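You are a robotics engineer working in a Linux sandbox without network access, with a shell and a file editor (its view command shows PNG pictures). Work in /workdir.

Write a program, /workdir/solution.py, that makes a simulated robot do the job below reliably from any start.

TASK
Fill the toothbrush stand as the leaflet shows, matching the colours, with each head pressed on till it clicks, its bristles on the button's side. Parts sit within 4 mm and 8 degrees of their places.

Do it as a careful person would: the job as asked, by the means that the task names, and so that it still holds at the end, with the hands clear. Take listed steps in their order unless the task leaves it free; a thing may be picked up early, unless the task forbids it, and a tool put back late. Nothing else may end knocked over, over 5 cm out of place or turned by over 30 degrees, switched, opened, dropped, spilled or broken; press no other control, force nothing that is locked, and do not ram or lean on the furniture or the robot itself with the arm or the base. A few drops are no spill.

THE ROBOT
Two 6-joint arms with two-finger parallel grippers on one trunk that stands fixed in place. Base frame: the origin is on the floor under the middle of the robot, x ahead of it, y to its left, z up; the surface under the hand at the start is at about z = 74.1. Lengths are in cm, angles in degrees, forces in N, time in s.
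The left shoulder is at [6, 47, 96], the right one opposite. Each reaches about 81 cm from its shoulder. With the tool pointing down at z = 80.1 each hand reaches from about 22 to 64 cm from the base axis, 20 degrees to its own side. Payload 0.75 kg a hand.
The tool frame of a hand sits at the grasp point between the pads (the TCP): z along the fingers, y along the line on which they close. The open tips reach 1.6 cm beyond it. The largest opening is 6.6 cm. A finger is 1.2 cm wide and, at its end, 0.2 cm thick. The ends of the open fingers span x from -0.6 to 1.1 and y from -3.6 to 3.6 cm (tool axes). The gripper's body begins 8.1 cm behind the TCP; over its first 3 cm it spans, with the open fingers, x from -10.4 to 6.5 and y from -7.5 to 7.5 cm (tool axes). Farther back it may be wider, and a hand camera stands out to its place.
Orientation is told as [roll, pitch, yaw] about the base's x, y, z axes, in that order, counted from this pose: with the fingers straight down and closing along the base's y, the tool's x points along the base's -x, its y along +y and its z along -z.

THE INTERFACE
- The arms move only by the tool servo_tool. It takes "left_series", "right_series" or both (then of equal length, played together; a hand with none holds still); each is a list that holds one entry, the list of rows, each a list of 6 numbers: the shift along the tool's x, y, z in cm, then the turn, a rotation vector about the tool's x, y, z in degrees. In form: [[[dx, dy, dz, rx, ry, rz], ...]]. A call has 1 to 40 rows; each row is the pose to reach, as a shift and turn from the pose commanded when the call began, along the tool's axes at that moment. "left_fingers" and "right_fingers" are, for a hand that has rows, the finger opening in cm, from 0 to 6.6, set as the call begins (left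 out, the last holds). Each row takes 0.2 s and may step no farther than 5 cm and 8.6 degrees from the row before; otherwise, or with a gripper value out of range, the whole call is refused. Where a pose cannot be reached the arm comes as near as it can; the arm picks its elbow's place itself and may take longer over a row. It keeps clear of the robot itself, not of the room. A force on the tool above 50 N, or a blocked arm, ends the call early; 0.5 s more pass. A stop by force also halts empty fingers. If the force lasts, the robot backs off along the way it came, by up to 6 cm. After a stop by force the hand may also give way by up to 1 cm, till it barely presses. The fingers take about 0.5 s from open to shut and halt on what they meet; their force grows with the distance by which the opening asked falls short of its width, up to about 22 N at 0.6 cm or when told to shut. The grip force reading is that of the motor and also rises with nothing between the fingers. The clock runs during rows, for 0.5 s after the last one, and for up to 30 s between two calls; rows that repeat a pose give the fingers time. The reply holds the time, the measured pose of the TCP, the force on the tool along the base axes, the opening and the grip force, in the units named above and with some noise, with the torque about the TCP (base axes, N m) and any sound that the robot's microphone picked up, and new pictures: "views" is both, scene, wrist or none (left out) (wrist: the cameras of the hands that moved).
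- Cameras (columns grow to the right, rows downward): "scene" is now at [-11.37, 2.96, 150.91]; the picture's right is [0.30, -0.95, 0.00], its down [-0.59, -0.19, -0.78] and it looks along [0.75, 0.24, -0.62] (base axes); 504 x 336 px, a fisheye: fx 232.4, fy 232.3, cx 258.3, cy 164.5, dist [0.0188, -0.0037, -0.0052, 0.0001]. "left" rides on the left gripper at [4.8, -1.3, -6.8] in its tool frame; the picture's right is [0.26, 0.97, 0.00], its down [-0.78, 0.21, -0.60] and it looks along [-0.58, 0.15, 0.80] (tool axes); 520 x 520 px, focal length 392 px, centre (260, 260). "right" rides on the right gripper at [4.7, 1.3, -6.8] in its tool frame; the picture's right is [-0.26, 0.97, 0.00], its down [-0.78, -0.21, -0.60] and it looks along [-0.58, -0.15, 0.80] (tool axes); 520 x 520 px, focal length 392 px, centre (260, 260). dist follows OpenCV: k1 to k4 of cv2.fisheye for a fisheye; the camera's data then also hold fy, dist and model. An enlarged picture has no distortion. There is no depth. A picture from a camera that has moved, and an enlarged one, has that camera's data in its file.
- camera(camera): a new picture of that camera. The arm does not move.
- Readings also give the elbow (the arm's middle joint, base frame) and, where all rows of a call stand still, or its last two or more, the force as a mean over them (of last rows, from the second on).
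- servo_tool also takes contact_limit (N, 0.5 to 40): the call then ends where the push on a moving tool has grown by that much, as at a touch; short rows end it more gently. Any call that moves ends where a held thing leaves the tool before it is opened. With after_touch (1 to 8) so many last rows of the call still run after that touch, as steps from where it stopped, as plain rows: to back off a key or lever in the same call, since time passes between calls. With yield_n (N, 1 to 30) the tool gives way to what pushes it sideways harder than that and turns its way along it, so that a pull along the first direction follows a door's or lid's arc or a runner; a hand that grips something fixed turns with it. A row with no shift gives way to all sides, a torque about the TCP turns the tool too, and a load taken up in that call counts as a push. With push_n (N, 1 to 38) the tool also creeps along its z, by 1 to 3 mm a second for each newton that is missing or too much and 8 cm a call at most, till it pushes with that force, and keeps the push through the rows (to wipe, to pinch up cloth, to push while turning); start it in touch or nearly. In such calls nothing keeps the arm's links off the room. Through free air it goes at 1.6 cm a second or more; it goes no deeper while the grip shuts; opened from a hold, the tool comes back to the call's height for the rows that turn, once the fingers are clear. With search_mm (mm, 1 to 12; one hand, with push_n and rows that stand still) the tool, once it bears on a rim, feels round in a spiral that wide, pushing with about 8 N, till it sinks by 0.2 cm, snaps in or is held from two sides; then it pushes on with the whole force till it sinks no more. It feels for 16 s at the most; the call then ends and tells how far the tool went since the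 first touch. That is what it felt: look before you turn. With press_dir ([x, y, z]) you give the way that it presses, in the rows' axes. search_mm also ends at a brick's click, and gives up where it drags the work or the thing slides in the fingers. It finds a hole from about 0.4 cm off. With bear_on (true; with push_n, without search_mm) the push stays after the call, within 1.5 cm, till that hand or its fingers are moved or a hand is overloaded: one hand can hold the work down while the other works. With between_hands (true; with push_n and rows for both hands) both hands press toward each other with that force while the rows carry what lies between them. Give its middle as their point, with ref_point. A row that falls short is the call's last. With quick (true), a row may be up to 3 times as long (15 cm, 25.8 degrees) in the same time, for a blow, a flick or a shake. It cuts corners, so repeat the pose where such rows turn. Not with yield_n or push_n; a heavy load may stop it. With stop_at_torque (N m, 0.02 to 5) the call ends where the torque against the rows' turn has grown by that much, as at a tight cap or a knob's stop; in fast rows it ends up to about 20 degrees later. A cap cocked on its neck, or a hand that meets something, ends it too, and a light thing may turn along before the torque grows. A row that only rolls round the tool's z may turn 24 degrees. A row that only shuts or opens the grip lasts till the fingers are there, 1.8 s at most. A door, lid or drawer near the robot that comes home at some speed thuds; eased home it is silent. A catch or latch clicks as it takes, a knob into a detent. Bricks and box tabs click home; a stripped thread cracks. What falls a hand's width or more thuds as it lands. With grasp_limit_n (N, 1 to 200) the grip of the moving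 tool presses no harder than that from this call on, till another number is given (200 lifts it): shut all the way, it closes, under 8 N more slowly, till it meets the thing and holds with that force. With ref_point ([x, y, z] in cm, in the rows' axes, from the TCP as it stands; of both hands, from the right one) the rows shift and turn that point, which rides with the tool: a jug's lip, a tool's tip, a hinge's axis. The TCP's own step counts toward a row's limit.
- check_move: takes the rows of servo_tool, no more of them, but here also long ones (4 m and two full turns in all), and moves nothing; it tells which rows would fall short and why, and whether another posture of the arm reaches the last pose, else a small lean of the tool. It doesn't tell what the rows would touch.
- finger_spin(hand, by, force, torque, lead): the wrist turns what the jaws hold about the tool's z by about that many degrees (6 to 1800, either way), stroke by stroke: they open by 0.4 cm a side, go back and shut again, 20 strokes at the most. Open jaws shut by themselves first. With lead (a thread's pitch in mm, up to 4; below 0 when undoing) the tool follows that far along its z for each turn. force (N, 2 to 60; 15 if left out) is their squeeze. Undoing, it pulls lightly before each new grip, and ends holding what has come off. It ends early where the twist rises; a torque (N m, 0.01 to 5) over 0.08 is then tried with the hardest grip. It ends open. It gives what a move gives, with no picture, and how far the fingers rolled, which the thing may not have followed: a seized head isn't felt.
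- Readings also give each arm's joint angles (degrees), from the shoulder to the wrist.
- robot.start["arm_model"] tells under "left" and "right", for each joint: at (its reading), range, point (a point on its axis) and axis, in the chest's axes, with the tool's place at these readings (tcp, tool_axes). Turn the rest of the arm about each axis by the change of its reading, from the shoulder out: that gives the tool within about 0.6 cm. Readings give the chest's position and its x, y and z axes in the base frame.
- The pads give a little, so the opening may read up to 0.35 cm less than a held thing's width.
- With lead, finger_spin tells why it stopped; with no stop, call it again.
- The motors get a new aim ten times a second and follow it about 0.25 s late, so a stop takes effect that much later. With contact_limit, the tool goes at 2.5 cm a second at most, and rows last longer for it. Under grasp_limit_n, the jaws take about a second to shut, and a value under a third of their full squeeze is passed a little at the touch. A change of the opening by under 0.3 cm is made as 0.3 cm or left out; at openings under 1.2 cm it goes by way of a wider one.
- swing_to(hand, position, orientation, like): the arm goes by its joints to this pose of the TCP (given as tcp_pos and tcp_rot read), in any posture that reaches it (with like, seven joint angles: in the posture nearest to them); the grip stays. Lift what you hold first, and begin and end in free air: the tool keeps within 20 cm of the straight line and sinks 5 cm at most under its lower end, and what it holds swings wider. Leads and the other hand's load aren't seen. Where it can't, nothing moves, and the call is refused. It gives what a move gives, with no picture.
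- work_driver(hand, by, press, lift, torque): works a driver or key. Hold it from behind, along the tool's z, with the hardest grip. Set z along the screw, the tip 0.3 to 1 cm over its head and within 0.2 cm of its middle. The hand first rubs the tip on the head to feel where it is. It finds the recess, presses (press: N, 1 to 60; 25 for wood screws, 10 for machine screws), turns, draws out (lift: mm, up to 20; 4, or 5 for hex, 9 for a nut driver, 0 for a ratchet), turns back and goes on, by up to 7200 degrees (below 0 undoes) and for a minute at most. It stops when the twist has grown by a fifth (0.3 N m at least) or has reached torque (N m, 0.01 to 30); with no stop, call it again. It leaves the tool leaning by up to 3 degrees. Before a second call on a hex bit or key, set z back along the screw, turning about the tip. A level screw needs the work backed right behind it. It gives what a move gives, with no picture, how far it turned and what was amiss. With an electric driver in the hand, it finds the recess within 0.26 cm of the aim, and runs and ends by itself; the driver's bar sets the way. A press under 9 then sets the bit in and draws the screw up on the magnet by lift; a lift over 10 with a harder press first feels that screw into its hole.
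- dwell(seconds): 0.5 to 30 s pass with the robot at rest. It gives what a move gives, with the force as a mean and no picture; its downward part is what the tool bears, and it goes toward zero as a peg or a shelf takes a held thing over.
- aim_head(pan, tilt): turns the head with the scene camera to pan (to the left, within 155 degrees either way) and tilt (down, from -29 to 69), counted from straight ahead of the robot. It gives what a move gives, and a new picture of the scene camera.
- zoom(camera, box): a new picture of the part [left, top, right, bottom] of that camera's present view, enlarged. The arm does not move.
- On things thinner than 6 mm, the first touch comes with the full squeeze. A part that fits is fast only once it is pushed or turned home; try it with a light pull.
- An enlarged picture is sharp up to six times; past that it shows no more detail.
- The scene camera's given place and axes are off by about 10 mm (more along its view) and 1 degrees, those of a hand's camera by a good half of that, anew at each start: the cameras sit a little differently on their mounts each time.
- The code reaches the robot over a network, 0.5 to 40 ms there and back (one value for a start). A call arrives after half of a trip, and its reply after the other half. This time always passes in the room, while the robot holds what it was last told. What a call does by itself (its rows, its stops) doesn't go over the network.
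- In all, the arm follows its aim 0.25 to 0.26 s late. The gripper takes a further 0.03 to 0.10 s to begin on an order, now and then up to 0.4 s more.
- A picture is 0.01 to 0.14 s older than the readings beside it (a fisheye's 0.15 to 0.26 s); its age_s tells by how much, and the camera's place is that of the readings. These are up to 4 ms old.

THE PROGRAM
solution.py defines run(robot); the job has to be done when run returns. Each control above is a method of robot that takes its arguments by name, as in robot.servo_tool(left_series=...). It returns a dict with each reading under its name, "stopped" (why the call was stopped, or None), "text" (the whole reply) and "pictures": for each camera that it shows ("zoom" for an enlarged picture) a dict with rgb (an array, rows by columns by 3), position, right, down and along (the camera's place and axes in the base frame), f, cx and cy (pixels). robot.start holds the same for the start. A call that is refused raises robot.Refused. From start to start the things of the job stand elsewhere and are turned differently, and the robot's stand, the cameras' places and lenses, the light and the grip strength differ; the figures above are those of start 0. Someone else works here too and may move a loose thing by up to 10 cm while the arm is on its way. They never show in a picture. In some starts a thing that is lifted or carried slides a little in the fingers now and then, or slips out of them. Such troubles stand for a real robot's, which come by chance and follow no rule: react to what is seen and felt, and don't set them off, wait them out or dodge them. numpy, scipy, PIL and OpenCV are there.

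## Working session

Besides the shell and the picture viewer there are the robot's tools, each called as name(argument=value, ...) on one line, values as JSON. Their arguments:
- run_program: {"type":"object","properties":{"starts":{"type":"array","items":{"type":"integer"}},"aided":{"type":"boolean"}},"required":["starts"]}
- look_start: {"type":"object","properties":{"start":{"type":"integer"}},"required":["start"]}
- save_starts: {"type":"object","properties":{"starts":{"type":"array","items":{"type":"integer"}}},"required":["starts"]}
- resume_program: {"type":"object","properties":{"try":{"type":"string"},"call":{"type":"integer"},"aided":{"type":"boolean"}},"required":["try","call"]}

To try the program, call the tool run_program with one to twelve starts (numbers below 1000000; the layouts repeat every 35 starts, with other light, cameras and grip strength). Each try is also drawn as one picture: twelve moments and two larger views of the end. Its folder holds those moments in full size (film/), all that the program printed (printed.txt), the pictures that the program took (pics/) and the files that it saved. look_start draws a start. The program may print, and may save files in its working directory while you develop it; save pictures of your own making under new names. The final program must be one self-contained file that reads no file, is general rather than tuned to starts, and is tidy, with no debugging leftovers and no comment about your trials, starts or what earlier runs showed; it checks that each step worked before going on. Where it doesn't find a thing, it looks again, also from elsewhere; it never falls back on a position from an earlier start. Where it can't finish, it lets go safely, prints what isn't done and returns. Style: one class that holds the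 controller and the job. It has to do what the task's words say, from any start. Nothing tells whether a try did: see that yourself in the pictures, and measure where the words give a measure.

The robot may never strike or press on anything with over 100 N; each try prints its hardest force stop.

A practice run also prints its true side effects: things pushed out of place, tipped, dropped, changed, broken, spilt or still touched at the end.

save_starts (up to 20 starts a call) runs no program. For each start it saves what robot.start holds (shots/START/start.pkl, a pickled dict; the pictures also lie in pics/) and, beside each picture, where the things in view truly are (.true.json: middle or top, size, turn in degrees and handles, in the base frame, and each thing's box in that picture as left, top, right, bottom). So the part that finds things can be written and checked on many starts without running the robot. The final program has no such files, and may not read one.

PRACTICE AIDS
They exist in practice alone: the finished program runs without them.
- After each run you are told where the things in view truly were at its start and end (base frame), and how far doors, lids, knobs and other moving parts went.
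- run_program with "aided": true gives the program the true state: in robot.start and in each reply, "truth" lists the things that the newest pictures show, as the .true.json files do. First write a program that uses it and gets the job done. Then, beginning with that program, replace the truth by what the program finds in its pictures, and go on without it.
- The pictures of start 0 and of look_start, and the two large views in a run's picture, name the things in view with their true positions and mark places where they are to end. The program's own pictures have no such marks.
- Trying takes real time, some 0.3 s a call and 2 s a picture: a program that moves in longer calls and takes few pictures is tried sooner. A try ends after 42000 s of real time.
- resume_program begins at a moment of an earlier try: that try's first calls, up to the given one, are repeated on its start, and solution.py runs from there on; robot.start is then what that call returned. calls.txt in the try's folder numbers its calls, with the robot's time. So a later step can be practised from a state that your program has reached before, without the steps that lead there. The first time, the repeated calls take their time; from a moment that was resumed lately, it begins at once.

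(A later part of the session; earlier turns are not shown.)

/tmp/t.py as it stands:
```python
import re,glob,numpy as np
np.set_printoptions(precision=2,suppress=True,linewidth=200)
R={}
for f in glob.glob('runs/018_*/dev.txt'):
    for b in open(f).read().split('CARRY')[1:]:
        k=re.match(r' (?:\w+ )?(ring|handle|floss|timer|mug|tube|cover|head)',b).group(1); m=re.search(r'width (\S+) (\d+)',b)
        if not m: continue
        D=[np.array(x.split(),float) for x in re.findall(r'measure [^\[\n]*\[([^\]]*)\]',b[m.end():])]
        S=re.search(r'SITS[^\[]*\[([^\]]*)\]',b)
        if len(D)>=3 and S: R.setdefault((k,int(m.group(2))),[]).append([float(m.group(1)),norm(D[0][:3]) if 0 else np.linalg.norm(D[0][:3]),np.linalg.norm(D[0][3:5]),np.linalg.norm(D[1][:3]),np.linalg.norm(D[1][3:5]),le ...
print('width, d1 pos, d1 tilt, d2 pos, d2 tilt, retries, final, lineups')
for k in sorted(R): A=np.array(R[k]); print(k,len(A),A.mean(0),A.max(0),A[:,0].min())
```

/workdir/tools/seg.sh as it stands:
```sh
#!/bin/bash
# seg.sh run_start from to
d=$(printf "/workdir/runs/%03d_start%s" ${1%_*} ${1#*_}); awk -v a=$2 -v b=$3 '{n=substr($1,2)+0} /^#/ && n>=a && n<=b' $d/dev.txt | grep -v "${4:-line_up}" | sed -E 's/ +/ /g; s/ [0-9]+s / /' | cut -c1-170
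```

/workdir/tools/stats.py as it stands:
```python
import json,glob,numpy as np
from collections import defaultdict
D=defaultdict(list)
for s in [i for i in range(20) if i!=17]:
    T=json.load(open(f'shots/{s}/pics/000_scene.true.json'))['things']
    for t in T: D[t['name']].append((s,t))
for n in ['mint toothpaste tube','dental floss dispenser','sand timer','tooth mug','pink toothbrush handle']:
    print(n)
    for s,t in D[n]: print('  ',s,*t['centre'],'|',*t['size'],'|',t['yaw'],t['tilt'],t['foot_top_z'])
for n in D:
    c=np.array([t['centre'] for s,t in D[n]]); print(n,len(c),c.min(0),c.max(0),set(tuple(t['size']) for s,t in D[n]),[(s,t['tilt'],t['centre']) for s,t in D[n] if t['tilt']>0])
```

```bash
cd /workdir && sed -i "s/split('CARRY')/split('s CARRY')/" /tmp/t.py && cp /tmp/t.py tools/stats.py && sed -i "s/'runs\/018_\*\/dev.txt'/'runs\/%03d_*\/dev.txt'%int(__import__('sys').argv[1])/" tools/stats.py && python3 tools/stats.py 18; python3 tools/rv.py 18_6 281 18_10 1149 18_13 $(grep "measure cover" runs/018_start13/dev.txt | tail -5 | sed -n '3p;4p;5p' | cut -d' ' -f1 | tr -d '#') 18_2 862; tools/seg.sh 18_13 1000 1200 'creep\|line_up' | tail -34 | cut -c1-120
```

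```text
width, d1 pos, d1 tilt, d2 pos, d2 tilt, retries, final, lineups
('cover', 200) 4 [2.75 0.11 0.3  0.04 0.26 0.5  0.09 3.5 ] [2.78 0.17 0.51 0.04 0.49 2.   0.11 7.  ] 2.71
('floss', 200) 11 [3.5  0.06 0.39 0.04 0.26 0.09 0.15 5.  ] [ 3.54  0.13  1.    0.07  0.65  1.    0.4  11.  ] 3.46
('handle', 200) 40 [2.78 0.11 0.52 0.08 0.43 0.05 0.08 4.03] [ 2.81  0.32  1.36  0.22  1.42  1.    0.16 12.  ] 2.74
('head', 200) 18 [1.24 0.1  2.04 0.05 1.01 0.06 0.11 3.83] [1.35 0.28 6.57 0.16 2.92 1.   0.15 7.  ] 1.07
('mug', 200) 10 [5.16 0.07 0.56 0.16 1.26 0.   0.09 3.6 ] [5.28 0.16 1.92 0.8  6.19 0.   0.15 5.  ] 5.03
('ring', 6) 7 [1.69 0.11 0.2  0.06 0.39 0.   0.07 3.57] [1.75 0.22 0.39 0.11 1.29 0.   0.1  6.  ] 1.62
('ring', 12) 20 [1.68 0.06 0.45 0.04 0.23 0.   0.07 3.2 ] [1.74 0.15 1.78 0.07 0.47 0.   0.12 7.  ] 1.61
('ring', 200) 13 [1.63 0.09 0.88 0.06 0.8  0.   0.06 3.69] [1.7  0.36 6.65 0.1  6.84 0.   0.1  6.  ] 1.55
('timer', 200) 10 [2.54 0.17 0.93 0.16 0.92 0.   0.14 3.1 ] [2.72 0.31 2.32 0.37 2.55 0.   0.32 4.  ] 2.4
('tube', 9) 12 [2.94 0.37 2.52 0.24 2.3  0.33 0.1  5.  ] [ 3.05  1.6  10.23  1.09  5.09  1.    0.21 14.  ] 2.62
#1115 measure cover 3 d [ 0.04 0.01 0.01 -0.27 -0.09 -0.19] e0.46 c0.75 s2.1
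#1119 lower [-0.31 0.04 8.78] [-0.3 0.8 -0.3] [3.4, 3.6, 0.6]
#1120 lower [-0.3 0.02 7.75] [-0.2 0.8 0.1] [4.5, 6.2, 0.8]
#1121 lower [-0.26 0.06 6.91] [-0.1 0.7 0. ] [4.3, 4.0, 0.8]
#1122 lower [-0.25 0.1 6.26] [ 0.1 0.6 -0. ] [0.6, 1.6, 0.8]
#1123 lower [-0.08 -0.04 5.53] [0.1 0.5 0.1] [-1.1, -0.5, 1.6]
#1124 lower [-0.05 -0.02 4.5 ] [-0. 0.4 -0. ] [-0.7, -0.3, 1.0]
#1125 lower [ 0.05 -0.03 3.49] [-0.1 0.5 -0.1] [-0.8, -0.1, 1.7]
#1126 lower [0. 0.01 2.43] [0.1 0.4 0.1] [0.4, 0.3, 1.3]
#1127 lower [-0.03 0.01 1.58] [ 0.2 0.4 -0.1] [0.4, 1.2, 2.4]
#1128 lower [ 0.01 -0.03 0.68] [0. 0.4 0. ] [0.6, 0.4, 2.5]
#1133 measure cover 3 d [ 0.03 -0.04 -0.63 -0.09 -0.79 1.57] e0.41 c0.78 s2.3
#1133 SITS cover True [ 0.02 -0.07 0.05 -0.04 -0.43 1.6 ]
#1146 CARRY cover left cost 0.1 grip h5.8 tilt 23 from [46.13 21.79 74.61] tilt 0.1 yaw 49
#1150 measure cover 3 d [ 0.06 -0.04 0.01 -0.15 -0.01 -2.13] e0.57 c0.97 s2.8
#1154 measure cover 3 d [ 0.01 0.01 -0.07 0.03 0.03 0.53] e0.55 c0.93 s2.2
#1156 width 2.78 200 26.8
#1160 measure cover 3 d [ 0.01 -0.15 0.02 -0.18 0.27 1.47] e0.54 c0.97 s2.0
#1160 put 0 [44.09 5.14 85.46] tilt 0.2 yaw 28
#1164 measure cover 3 d [ 0.01 -0.04 -0. 0.02 -0.02 0.96] e0.51 c0.87 s2.0
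#1167 lower [-0.3 0.01 8.62] [0.3 0.3 0.2] [1.8, -1.3, 1.0]
#1168 lower [-0.3 0.04 7.66] [ 0.5 0.2 -0.2] [-1.9, 1.5, 0.8]
#1169 lower [-0.23 -0.06 6.86] [ 0.4 0.1 -0.3] [0.6, -0.7, 1.5]
#1170 lower [-0.06 0.13 5.86] [ 0.4 0.1 -0.3] [-0.2, -0.6, 1.7]
#1171 lower [0.03 0.07 4.91] [ 0.4 0.1 -0.2] [-0.1, -0.1, 1.6]
#1172 lower [0.06 0.04 3.95] [ 0.3 0.1 -0.2] [0.8, -1.0, 1.9]
#1173 lower [-0.12 -0.05 2.92] [ 0.4 0.1 -0.1] [1.0, -0.6, 1.8]
#1174 lower [-0.09 -0.08 1.99] [ 0.3 0.1 -0.1] [0.9, -0.6, 1.4]
#1175 lower [0.06 0.01 1.16] [ 0.3 0.1 -0.1] [-0.3, -0.1, 2.1]
#1176 lower [0.1 0.07 0.09] [ 0.3 0.1 -0. ] [0.8, 0.1, 1.7]
#1181 measure cover 3 d [-0.08 -0.01 -0.02 -0.22 -0.1 -1.38] e0.46 c0.92 s2.1
#1181 SITS cover True [ 0.03 0.01 0.06 0.06 -0.04 -1.41]
#1194 CARRY cover right cost 0.3 grip h5.7 tilt 8 from [ 33.91 -36.3 74.49] tilt 0.4 yaw -4
#1198 measure cover 3 d [-0.01 -0. 0.21 -0.29 -0.6 0.52] e0.43 c0.86 s2.3
```

View /tmp/a.png

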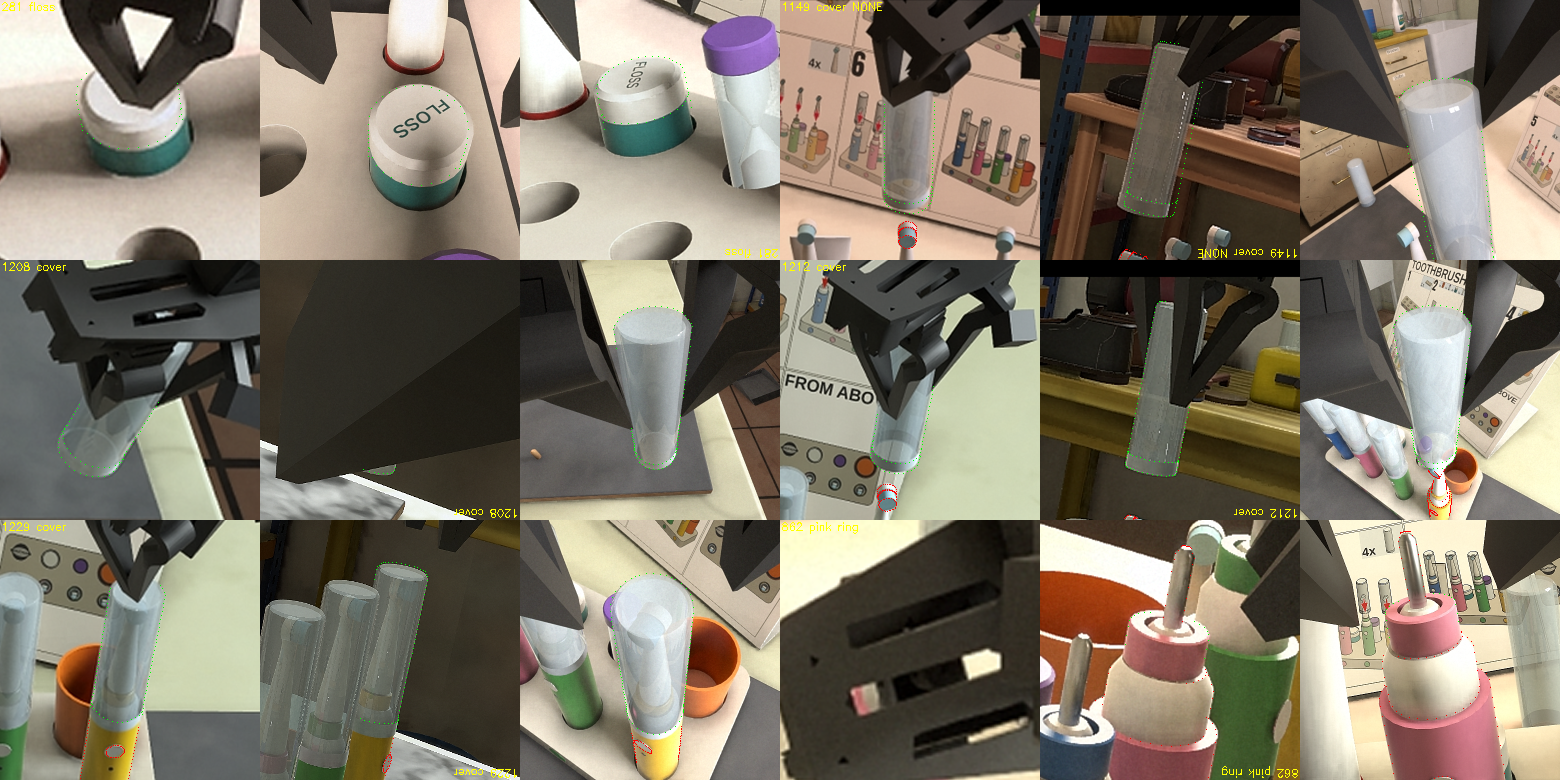

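```bash
cd /workdir && ls src tools && wc -l src/*.py && cat make.sh && cat src/a_geometry.py src/b_shapes.py
```

```text
src:
a_geometry.py
b_shapes.py
c_vision.py
d_motion.py
e_look.py
f_find.py
g_plan.py
h_handle.py
i_job.py
z_dev.py
zz_full.py
zz_press.py
zz_stuck.py

tools:
acc.py
close.py
data.py
det.py
dims.py
ed.py
ev.py
heads.py
lag.py
mont.py
mosaic.py
moves.py
plan.py
raw.py
rv.py
seg.sh
shape.py
slip.py
stats.py
tr.py
  199 src/a_geometry.py
  138 src/b_shapes.py
  281 src/c_vision.py
  203 src/d_motion.py
  214 src/e_look.py
  118 src/f_find.py
  126 src/g_plan.py
  141 src/h_handle.py
  101 src/i_job.py
   79 src/z_dev.py
    2 src/zz_full.py
   14 src/zz_press.py
   13 src/zz_stuck.py
 1629 total
#!/bin/bash
cd /workdir; cat src/[a-y]_*.py > main.py
if [ -n "$1" ]; then cat main.py src/z_dev.py src/zz_$1.py > solution.py; else cp main.py solution.py; fi
python3 -c "import solution"
"""Fills the toothbrush stand as its leaflet shows.

The stand's eight holes serve as a target to calibrate both arms and all cameras.  Each part
is found by its colours, located by fitting its outline in several pictures, carried along a
planned path (by way of the mat where it needs another grip or the other hand), measured
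again in the fingers, set into its place and checked there.

Lengths are in cm, angles in degrees.  A pose is a 4 x 4 matrix.  A part's z runs up its axis
from its foot; the button of a handle and the bristles of a head point along its -x.  The
stand's origin is the middle of its top, with x to its back and y to its left.
"""
import heapq
import itertools
from types import SimpleNamespace as Record

import cv2
import numpy as np
from numpy.linalg import inv, norm
from scipy.optimize import least_squares
from scipy.spatial import ConvexHull
from scipy.spatial.transform import Rotation

X, Y, Z = 0, 1, 2
UP = np.array([0.0, 0.0, 1.0])


# ---------------------------------------------------------------------------- geometry

def shift(*place):
    """The pose(s) that shift by a vector, or by x, y and z."""
    place = np.stack(np.broadcast_arrays(*place), -1) if len(place) == 3 else np.asarray(place[0])
    pose = np.tile(np.eye(4), place.shape[:-1] + (1, 1))
    pose[..., :3, 3] = place
    return pose


def turn(axis, degrees):
    """The pose(s) that turn about a coordinate axis."""
    angle, i, j = np.radians(degrees), (axis + 1) % 3, (axis + 2) % 3
    pose = np.tile(np.eye(4), np.shape(angle) + (1, 1))
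    pose[..., i, i] = pose[..., j, j] = np.cos(angle)
    pose[..., j, i], pose[..., i, j] = np.sin(angle), -np.sin(angle)
    return pose


def twist(step):
    """The pose of a shift and a rotation vector."""
    pose = shift(step[:3])
    pose[:3, :3] = Rotation.from_rotvec(step[3:6], degrees=True).as_matrix()
    return pose


def untwist(pose):
    return np.r_[pose[:3, 3], Rotation.from_matrix(pose[:3, :3]).as_rotvec(degrees=True)]


def apply(pose, points):
    """A point, or a list of points, carried by each of the poses."""
    points = np.asarray(points, float)
    if points.ndim == 1:
        return pose[..., :3, :3] @ points + pose[..., :3, 3]
    return points @ np.swapaxes(pose[..., :3, :3], -1, -2) + pose[..., None, :3, 3]


def unit(vector):
    return vector / (norm(vector, axis=-1, keepdims=True) + 1e-12)


def angle_between(a, b):
    return np.degrees(np.arccos(np.clip((unit(a) * unit(b)).sum(-1), -1, 1)))


def ramp(value, zero, one):
    return np.clip((value - zero) / (one - zero), 0, 1)


def eased(rows):
    """A column of shares from 0 to 1 that ease in and out, in steps of 1 / rows at most."""
    return (1 - np.cos(np.linspace(0, np.pi, int(1.6 * rows) + 3)[1:, None])) / 2


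def grid(*values):
    """All combinations of the values, one to a row."""
    return np.array(list(itertools.product(*values)), float)


def joined(rows, *names):
    """A record of named arrays, each put together from one column of the rows."""
    return Record(**{name: np.concatenate(column) for name, column in zip(names, zip(*rows))})


def solid(*points):
    """The convex hull of the points, as planes and a bounding ball."""
    points = np.vstack(points)
    middle = (points.min(0) + points.max(0)) / 2
    planes = np.unique(ConvexHull(points).equations.round(4), axis=0)
    return Record(planes=planes, middle=middle, radius=norm(points - middle, axis=1).max())


def placed(solids, pose):
    back = inv(pose)
    return [Record(planes=s.planes @ back, middle=apply(pose, s.middle), radius=s.radius) for s in solids]


def gap(solids, points, limit):
    """How far each point is from the nearest solid, up to its limit."""
    limit = np.broadcast_to(limit, points.shape[:-1]).ravel()
    flat = points.reshape(-1, 3)
    least, square = limit.astype(float), (flat ** 2).sum(1)
    for s in solids:
        near = np.flatnonzero(square - flat @ (2 * s.middle) + s.middle @ s.middle < (s.radius + limit) ** 2)
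        if len(near):
            least[near] = np.minimum(least[near], (s.planes[:, :3] @ flat[near].T + s.planes[:, 3:]).max(0))
    return least.reshape(points.shape[:-1])


def hidden(solids, eye, points, grow):
    """Which points the solids, grown by a margin, hide from the eye."""
    covered, away = np.zeros(len(points), bool), np.array([s.middle for s in solids]).reshape(-1, 3) - eye
    radii = np.array([s.radius + 2 * abs(grow) for s in solids])
    in_line = (away @ unit(points - eye).T) ** 2 > ((away ** 2).sum(1) - radii ** 2)[:, None]
    for n in np.flatnonzero(in_line.any(1)):
        at_eye = (solids[n].planes @ np.r_[eye, 1] - grow)[:, None]
        fall = solids[n].planes[:, :3] @ (eye - points[in_line[n]]).T + 1e-9
        covered[in_line[n]] |= np.where(fall > 0, at_eye / fall, 0).max(0) < np.where(fall < 0, at_eye / fall, 1).min(0)
    return covered


# ---------------------------------------------------------------------------- the arms

SHOULDER = np.array([6.0, -47.0, 96.0])
UPPER_ARM, FOREARM, HAND = np.array([5.955, 0.0, 30.0]), 30.0, 19.98
JOINT_RANGE = np.array([[-100, -70, 20, -165, 8, -168], [125, 68, 160, 165, 122, 168]], float)
# By how much a joint's command leads the joint, for friction and sag, as it turns back or forth.
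JOINT_LEAD = np.array([[-0.17, -1.3, -0.9, -0.3, -0.27, -0.18], [0.17, -0.2, 0.0, 0.3, 0.27, 0.18]])
WIDEST, FINGERTIP, TIP_SPAN = 6.6, 1.6, (-0.6, 1.1)


def links(sign, joints):
    """Poses of the upper arm, the forearm and the tool, seen from the shoulder."""
    q = np.moveaxis(joints, -1, 0)
    upper = turn(Z, sign * q[0]) @ turn(Y, q[1])
    fore = upper @ shift(UPPER_ARM) @ turn(Y, q[2])
    tool = fore @ shift(0, 0, FOREARM) @ turn(Z, sign * q[3]) @ turn(Y, q[4]) @ turn(Z, sign * q[5])
    return upper, fore, tool @ shift(0, 0, HAND)


def solve_joints(sign, tool):
    """Joints for tool pose(s) seen from the shoulder; out of reach, the elbow comes out of range."""
    wrist = tool[..., :3, 3] - HAND * tool[..., :3, 2]
    upper, kink = norm(UPPER_ARM), np.arctan2(UPPER_ARM[X], UPPER_ARM[Z])
    bend = np.arccos(np.clip(((wrist ** 2).sum(-1) - upper ** 2 - FOREARM ** 2) / (2 * upper * FOREARM), -1, 1))
    lean = np.arctan2(np.hypot(wrist[..., X], wrist[..., Y]), wrist[..., Z])
    lean = lean - np.arctan2(FOREARM * np.sin(bend), upper + FOREARM * np.cos(bend))
    swing = np.arctan2(wrist[..., Y], wrist[..., X])
    rest = turn(Y, -np.degrees(lean + bend)) @ turn(Z, -np.degrees(swing)) @ tool
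    return np.degrees(np.stack([
        sign * swing, lean - kink, bend + kink, sign * np.arctan2(rest[..., 1, 2], rest[..., 0, 2]),
        np.arccos(np.clip(rest[..., 2, 2], -1, 1)), sign * np.arctan2(rest[..., 2, 1], -rest[..., 2, 0])], -1))


def joint_room(joints):
    """Degrees left to the nearest end of a joint's range."""
    return np.minimum(joints - JOINT_RANGE[0], JOINT_RANGE[1] - joints).min(-1)


def hand_balls(opening):
    """Balls (x, y, z, radius) in tool axes that fill the gripper, those of the fingers first."""
    balls = []
    for z in (1.48, 1.0, 0.4, -0.3, -1.2, -2.3, -3.8, -5.8):
        back, front = (np.interp(z, (-5, FINGERTIP), edge) for edge in zip((-2.6, 2.9), TIP_SPAN))
        radius = np.interp(z, (-5, -2, 0, FINGERTIP), (1.3, 0.75, 0.35, 0.1))
        balls += list(grid(np.linspace(back + radius, front - radius, 3), np.array([-1, 1]) * (opening / 2 + radius), [z], [radius]))
    rail = grid((-1.9, 1.2), np.linspace(-6.3, 6.3, 6), [-8.9], [2.1])
    cameras = np.vstack([grid([5.1], (-1.5, 1.5), [-8.4], [1.9]), grid((-9.4, -5.5), [0], [-11.8], [3.4])])
    return np.vstack([balls, rail, cameras, grid([-0.6], [0], (-12.5, -16, -20), [4.2])])


def between_pads(hold):
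    """A part's pose against the tool once the pads have centred it, and the pivot on it where they touch."""
    axis = unit(hold[:3, 2] * (1, 0, 1))
    height = (0.5 * FINGERTIP * UP - hold[:3, 3]) @ hold[:3, 2]
    touch = shift(apply(hold, height * UP) * (1, 0, 1))
    squared = twist(np.r_[0, 0, 0, np.degrees(np.cross(hold[:3, 2], axis))]) @ shift(-hold[:3, 3]) @ hold
    hold = touch @ squared @ shift(-height * UP)
    return hold, inv(hold) @ touch @ turn(Y, np.degrees(np.arctan2(axis[X], axis[Z])))


FINGER_BALLS = 48
FINGERS = [[solid(grid((-.6, .6), (0, .2 * y), [FINGERTIP]), grid((-2.6, 2.9), (.45 * y, 2.5 * y), (-5, -7.5)))]
           for y in (-1, 1)]
HAND_BODY = [solid(grid((-3.3, 2.6), (-7.5, 7.5), (-10.3, -7.8))), solid(grid((-11.6, -3), (-2.3, 2.3), (-14, -9.5))),
             solid(grid((-4.2, 2.5), (-3.5, 3.5), (-22, -10)))]
HAND_CAMERA = [solid(grid((2.5, 6.5), (-2.8, 2.8), (-9.6, -7.2)))]
LIMB = [solid(grid((-3, 3), (-3.5, 3.5), (-2, 32)))]
LIMB_BALLS = grid([0], [0], np.arange(0, 30, 4.0), [4.0])
TRUNK = [solid(grid((-25, 18), (-65, 65), (0, 83))), solid(grid((-25, -4), (-15, 15), (0, 125)))] + [
    solid(apply(shift(SHOULDER * (1, sign, 1)) @ turn(Z, np.arange(0, 360, 30)), grid([12], [0], (-15, -2))).reshape(-1, 3))
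    for sign in (-1, 1)]


# ---------------------------------------------------------------------------- the things

# x, y and radius of the stand's holes: the front row, then the back row, each from the left.
HOLES = np.array([[-2.95, 9.6, 1.54], [-2.95, 3.2, 1.54], [-2.95, -3.2, 1.54], [-2.95, -9.6, 1.54],
                  [2.95, 9.6, 1.69], [2.95, 3.2, 1.93], [2.95, -3.2, 1.53], [2.95, -9.6, 2.53]])
STAND_X, STAND_Y, STAND_HEIGHT, HOLE_DEPTH, MAT_THICKNESS = (-6.0, 6.5), (-13.25, 13.25), 2.7, 2.18, 0.8
TABLE_HEIGHT, MAT_COLOUR = 74.1, np.array([0.97, 0.988, 1.042])


def hole_rims(grow=0.0):
    """32 points round each hole of a stand of unit size."""
    circle = turn(Z, np.arange(32) * 360 / 32)[:, :3, 0]
    return (HOLES[:, None] * (1, 1, 0) + (HOLES[:, None, 2:] + grow) * circle).reshape(-1, 3)


# Each kind of part at unit size, as turned bodies.  A body lists, from its foot up, a height, a
# radius (or half-widths along x and y) and the colour up to the next entry.
SIDEWAYS = turn(Y, -90)
BODIES = {
    'tube': [(np.eye(4), [(0, 0, 'red'), (0, 1.5, 'red'), (0.15, 1.59, 'red'), (2.4, 1.59, 'red'), (2.4, 1.49, 'white'),
                          (4.5, (1.46, 1.58), 'white'), (8.5, (1.06, 1.86), 'white'), (10.5, (0.68, 2.04), 'white'),
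                          (11.8, (0.26, 2.16), 'white'), (12.8, (0.08, 2.21), 'white'), (12.8, 0, None)])],
    'floss': [(np.eye(4), [(0, 0, 'teal'), (0, 1.73, 'teal'), (0.15, 1.82, 'teal'), (3.55, 1.82, 'white'),
                           (4.53, 1.82, 'white'), (4.8, 1.53, 'white'), (4.8, 0, None)])],
    'timer': [(np.eye(4), [(0, 0, 'purple'), (0, 1.35, 'purple'), (0.15, 1.42, 'purple'), (1.1, 1.42, 'purple'),
                           (1.1, 1.28, 'glass'), (6.9, 1.28, 'purple'), (6.9, 1.42, 'purple'), (7.85, 1.42, 'purple'),
                           (8.0, 1.35, 'purple'), (8.0, 0, None)])],
    'mug': [(np.eye(4), [(0, 0, 'orange'), (0, 2.3, 'orange'), (0.15, 2.38, 'orange'), (2.2, 2.38, 'orange'),
                         (7.5, 2.74, 'orange'), (7.5, 2.51, 'orange'), (0.4, 2.2, 'orange'), (0.4, 0, None)])],
    'handle': [(np.eye(4), [(0, 0, 'tint'), (0, 1.26, 'tint'), (0.2, 1.445, 'tint'), (10.6, 1.445, 'tint'),
                            (10.6, 1.18, 'white'), (11.6, 1.18, 'white'), (12.0, 0.95, 'white'), (12.0, 0.52, 'white'),
                            (12.8, 0.52, 'white'), (12.96, 0.4, 'white'), (12.96, 0.21, 'metal'), (14.6, 0.21, 'metal'),
                            (14.8, 0.12, 'metal'), (14.8, 0, None)]),
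               (shift(0, 0, 8.78) @ SIDEWAYS, [(1.45, 0, 'button'), (1.45, 0.53, 'button'), (1.48, 0.53, 'button'),
                                               (1.48, 0, None)])],
    'ring': [(np.eye(4), [(0.45, 0.56, 'tint'), (0, 0.56, 'tint'), (0, 0.89, 'tint'), (0.89, 0.89, 'tint'),
                          (0.89, 0.56, 'tint'), (0.45, 0.56, None)])],
    'head': [(np.eye(4), [(0, 0, 'white'), (0, 0.75, 'white'), (0.87, 0.75, 'white'), (4.9, 0.37, 'white'),
                          (5.8, 0.39, 'white'), (5.8, 0, None)]),
             (shift(0, 0, 6.22) @ SIDEWAYS, [(-0.325, 0, 'white'), (-0.325, 0.59, 'white'), (0.18, 0.59, 'white'),
                                             (0.18, 0.555, 'bristle'), (0.94, 0.555, 'bristle'), (0.94, 0, None)])],
    'cover': [(np.eye(4), [(0.8, 1.27, 'cuff'), (0, 1.27, 'cuff'), (0, 1.48, 'cuff'), (0.79, 1.48, 'clear'),
                           (0.84, 1.45, 'clear'), (9.4, 1.45, 'clear'), (9.6, 1.3, 'clear'), (9.6, 0, None)])],
}
SPLIT_HEIGHTS = {'handle': (10.6, 12.0, 12.96), 'tube': (2.4,)}

# The colour by which a kind is looked for, places (x, z) inside that colour, and the radius of its patch.
TELLTALES = {'handle': ('tint', [(0, 1.5), (0, 5), (0, 9)], 1.4), 'mug': ('orange', [(0, 2), (0, 5.5)], 2.4),
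             'timer': ('purple', [(0, 0.6), (0, 7.4)], 1.2), 'floss': ('teal', [(0, 1.3)], 1.6),
             'tube': ('red', [(0, 0.8)], 1.4), 'head': ('bristle', [(-0.6, 6.24)], 0.5),
             'cover': ('clear', [(0, 1.2), (0, 3.6), (0, 6), (0, 8.4)], 1.4), 'ring': ('tint', [(0, 0.45)], 0.9)}


def turned_body(pose, sections, size):
    """The mesh of a turned body: its rings of corners, its edges and points of its surface."""
    circle = turn(Z, np.arange(32) * 360 / 32)[:, :3, 0]
    rings = np.array([size * apply(pose, circle * np.r_[np.broadcast_to(r, 2) + 1e-3, 0] + z * UP) for z, r, _ in sections])
    onward, colours = np.roll(rings, -1, 1), [colour for _, _, colour in sections]
    middles = (rings + onward) / 2
    normals = unit(np.cross(onward[:-1] - rings[1:], onward[1:] - rings[:-1]))
    slopes, edges, faces = unit(np.diff(middles, axis=0)), [], []
    for i, band in enumerate(np.diff(rings, axis=0)):
        count = int(norm(band[0]) / 0.3) + 1
        for share in (np.arange(count) + 0.5) / count:
            edges.append((rings[i] + share * band, band / count, onward[i] - rings[i], np.roll(normals[i], 1, 0), normals[i],
                          [colours[i]] * 32, [colours[i]] * 32))
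            area = norm(band, axis=1) / count * norm((onward - rings)[i:i + 2].mean(0), axis=1)
            faces.append((middles[i] + share * (middles[i + 1] - middles[i]), normals[i], area, [colours[i]] * 32))
        if i:
            edges.append((middles[i], onward[i] - rings[i], slopes[i - 1] + slopes[i], normals[i - 1], normals[i],
                          [colours[i - 1]] * 32, [colours[i]] * 32))
    return rings, edges, faces


def make_shape(kind, tint, size):
    """What the program knows of a part: its edges and surface to see it, solids and balls to keep it clear."""
    edges, faces, solids, corners = [], [], [], []
    for pose, sections in BODIES[kind]:
        sections = [(z, r, tint if colour == 'tint' else colour) for z, r, colour in sections]
        rings, more_edges, more_faces = turned_body(pose, sections, size)
        heights = [z for z, _, _ in sections]
        cuts = [heights.index(z) + 1 for z in SPLIT_HEIGHTS.get(kind, ()) if z in heights]
        solids += [solid(*piece[:, ::2]) for piece in np.split(rings, cuts)]
        edges, faces, corners = edges + more_edges, faces + more_faces, corners + list(rings[:, ::2])
    edges = joined(edges, 'at', 'along', 'across', 'normal', 'next_normal', 'colour', 'next_colour')
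    edges.convex = ((edges.next_normal - edges.normal) * edges.across).sum(1) > 0
    crease = edges.convex & (angle_between(edges.normal, edges.next_normal) > 60) & np.isin(edges.colour, ('white', 'bristle'))
    edges.seam = crease | (edges.colour != edges.next_colour)
    faces, corners = joined(faces, 'at', 'normal', 'area', 'colour'), np.vstack(corners)
    height, radii = corners[:, Z].max(), norm(faces.at[:, :2], axis=1)
    balls = [(*apply(turn(Z, angle), [radii[np.abs(faces.at[:, Z] - z) < 1].max() - 0.3, 0, z]), 0.3)
             for z in np.linspace(0.3, height - 0.3, int(height / 2) + 2) for angle in range(0, 360, 45)]
    return Record(kind=kind, height=height, radius=radii.max(), edges=edges, faces=faces, corners=corners,
                  solids=solids, balls=np.array(balls))


def lowered(shape, poses):
    """The poses, shifted up or down till the part touches the level z = 0."""
    return shift(0, 0, -apply(poses, shape.corners)[..., Z].min(-1)) @ poses


def ways_to_rest(shape):
    """The poses in which a part stands or lies on the level z = 0, in all headings."""
    headings = turn(Z, np.arange(0, 360, 15))
    standing = {'head': headings[::2], 'tube': headings[:12:2]}.get(shape.kind, headings[:1])
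    lean = {'tube': 97, 'mug': 87, 'head': 92}.get(shape.kind, 90)
    lying = [headings @ turn(Y, lean) @ turn(Z, roll) for roll in ((-60, 60) if shape.kind == 'head' else (0,))]
    poses = np.concatenate([standing, lying[0][:12:2]] if shape.kind == 'ring' else [standing, *lying])
    return lowered(shape, poses)


# The turn after which a kind that isn't round looks the same again.
KEYED = {'tube': 180, 'handle': 360, 'head': 360}
# How each kind is gripped: the opening to come with, the least and greatest width between the pads and, best
# first, the styles of grip: the fingertips' height on the part and the place (x, z) on the pads that meets its axis.
GRIPS = {'tube': (5.0, (2.2, 3.8), [(2.8, 0.1, 0.5), (2.5, 0.4, 0.9)]),
         'floss': (5.0, (3.2, 3.9), [(2.5, 0.4, 0.8), (2.9, 0.4, 0.9)]),
         'timer': (4.2, (2.2, 3.1), [(3.4, 0.1, 0.4), (4.2, 0.4, 0.9), (5.9, 0.2, 0.7)]),
         'mug': (7.2, (4.4, 5.7), [(4.2, 0.1, 0.3), (5.5, 0.2, 0.7)]),
         'handle': (4.2, (2.4, 3.1), [(5.2, 0.1, 0.4), (8.0, 0.1, 0.4), (5.2, 0.4, 0.9)]),
         'ring': (2.9, (1.3, 2.0), [(0.13, 0.5, 1.5)]),
         'head': (2.8, (0.7, 1.7), [(1.1, 0.1, 0.6), (2.1, 0.2, 0.8), (2.0, 0.5, 1.4)]),
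         'cover': (4.3, (2.3, 3.1), [(4.0, 0.1, 0.4), (4.3, 0.4, 0.9), (7.4, 0.3, 0.8), (1.1, 0.3, 0.9)])}
# The squeeze, in N, for kinds that give in a full grip.
SQUEEZE = {'tube': 9}
HEADINGS = np.arange(0, 360, 15.0)
# How far over a place a part moves straight up or down, and how far over it it is lined up.
LIFT, HOVER = 3.0, 0.5
# What a plan is charged for setting a part down on the way.
REGRIP = 3.0
LOOSE = Record(depth=0.0, hole=None)
STEPS = (('floss', 'timer', 'mug', 'tube'), ('handle',), ('ring',), ('head',), ('cover',))
# For what goes onto a handle: the height of its seat there, and of the top that it has to pass.
SEATS = {'ring': (11.95, 14.8), 'head': (12.98, 14.8), 'cover': (10.6, 19.8)}
# The stretch of table (least and greatest x and y) that is searched, and the width of its cells.
AREA, CELL = np.array([[15.0, -58.0], [83.0, 58.0]]), 0.4
```

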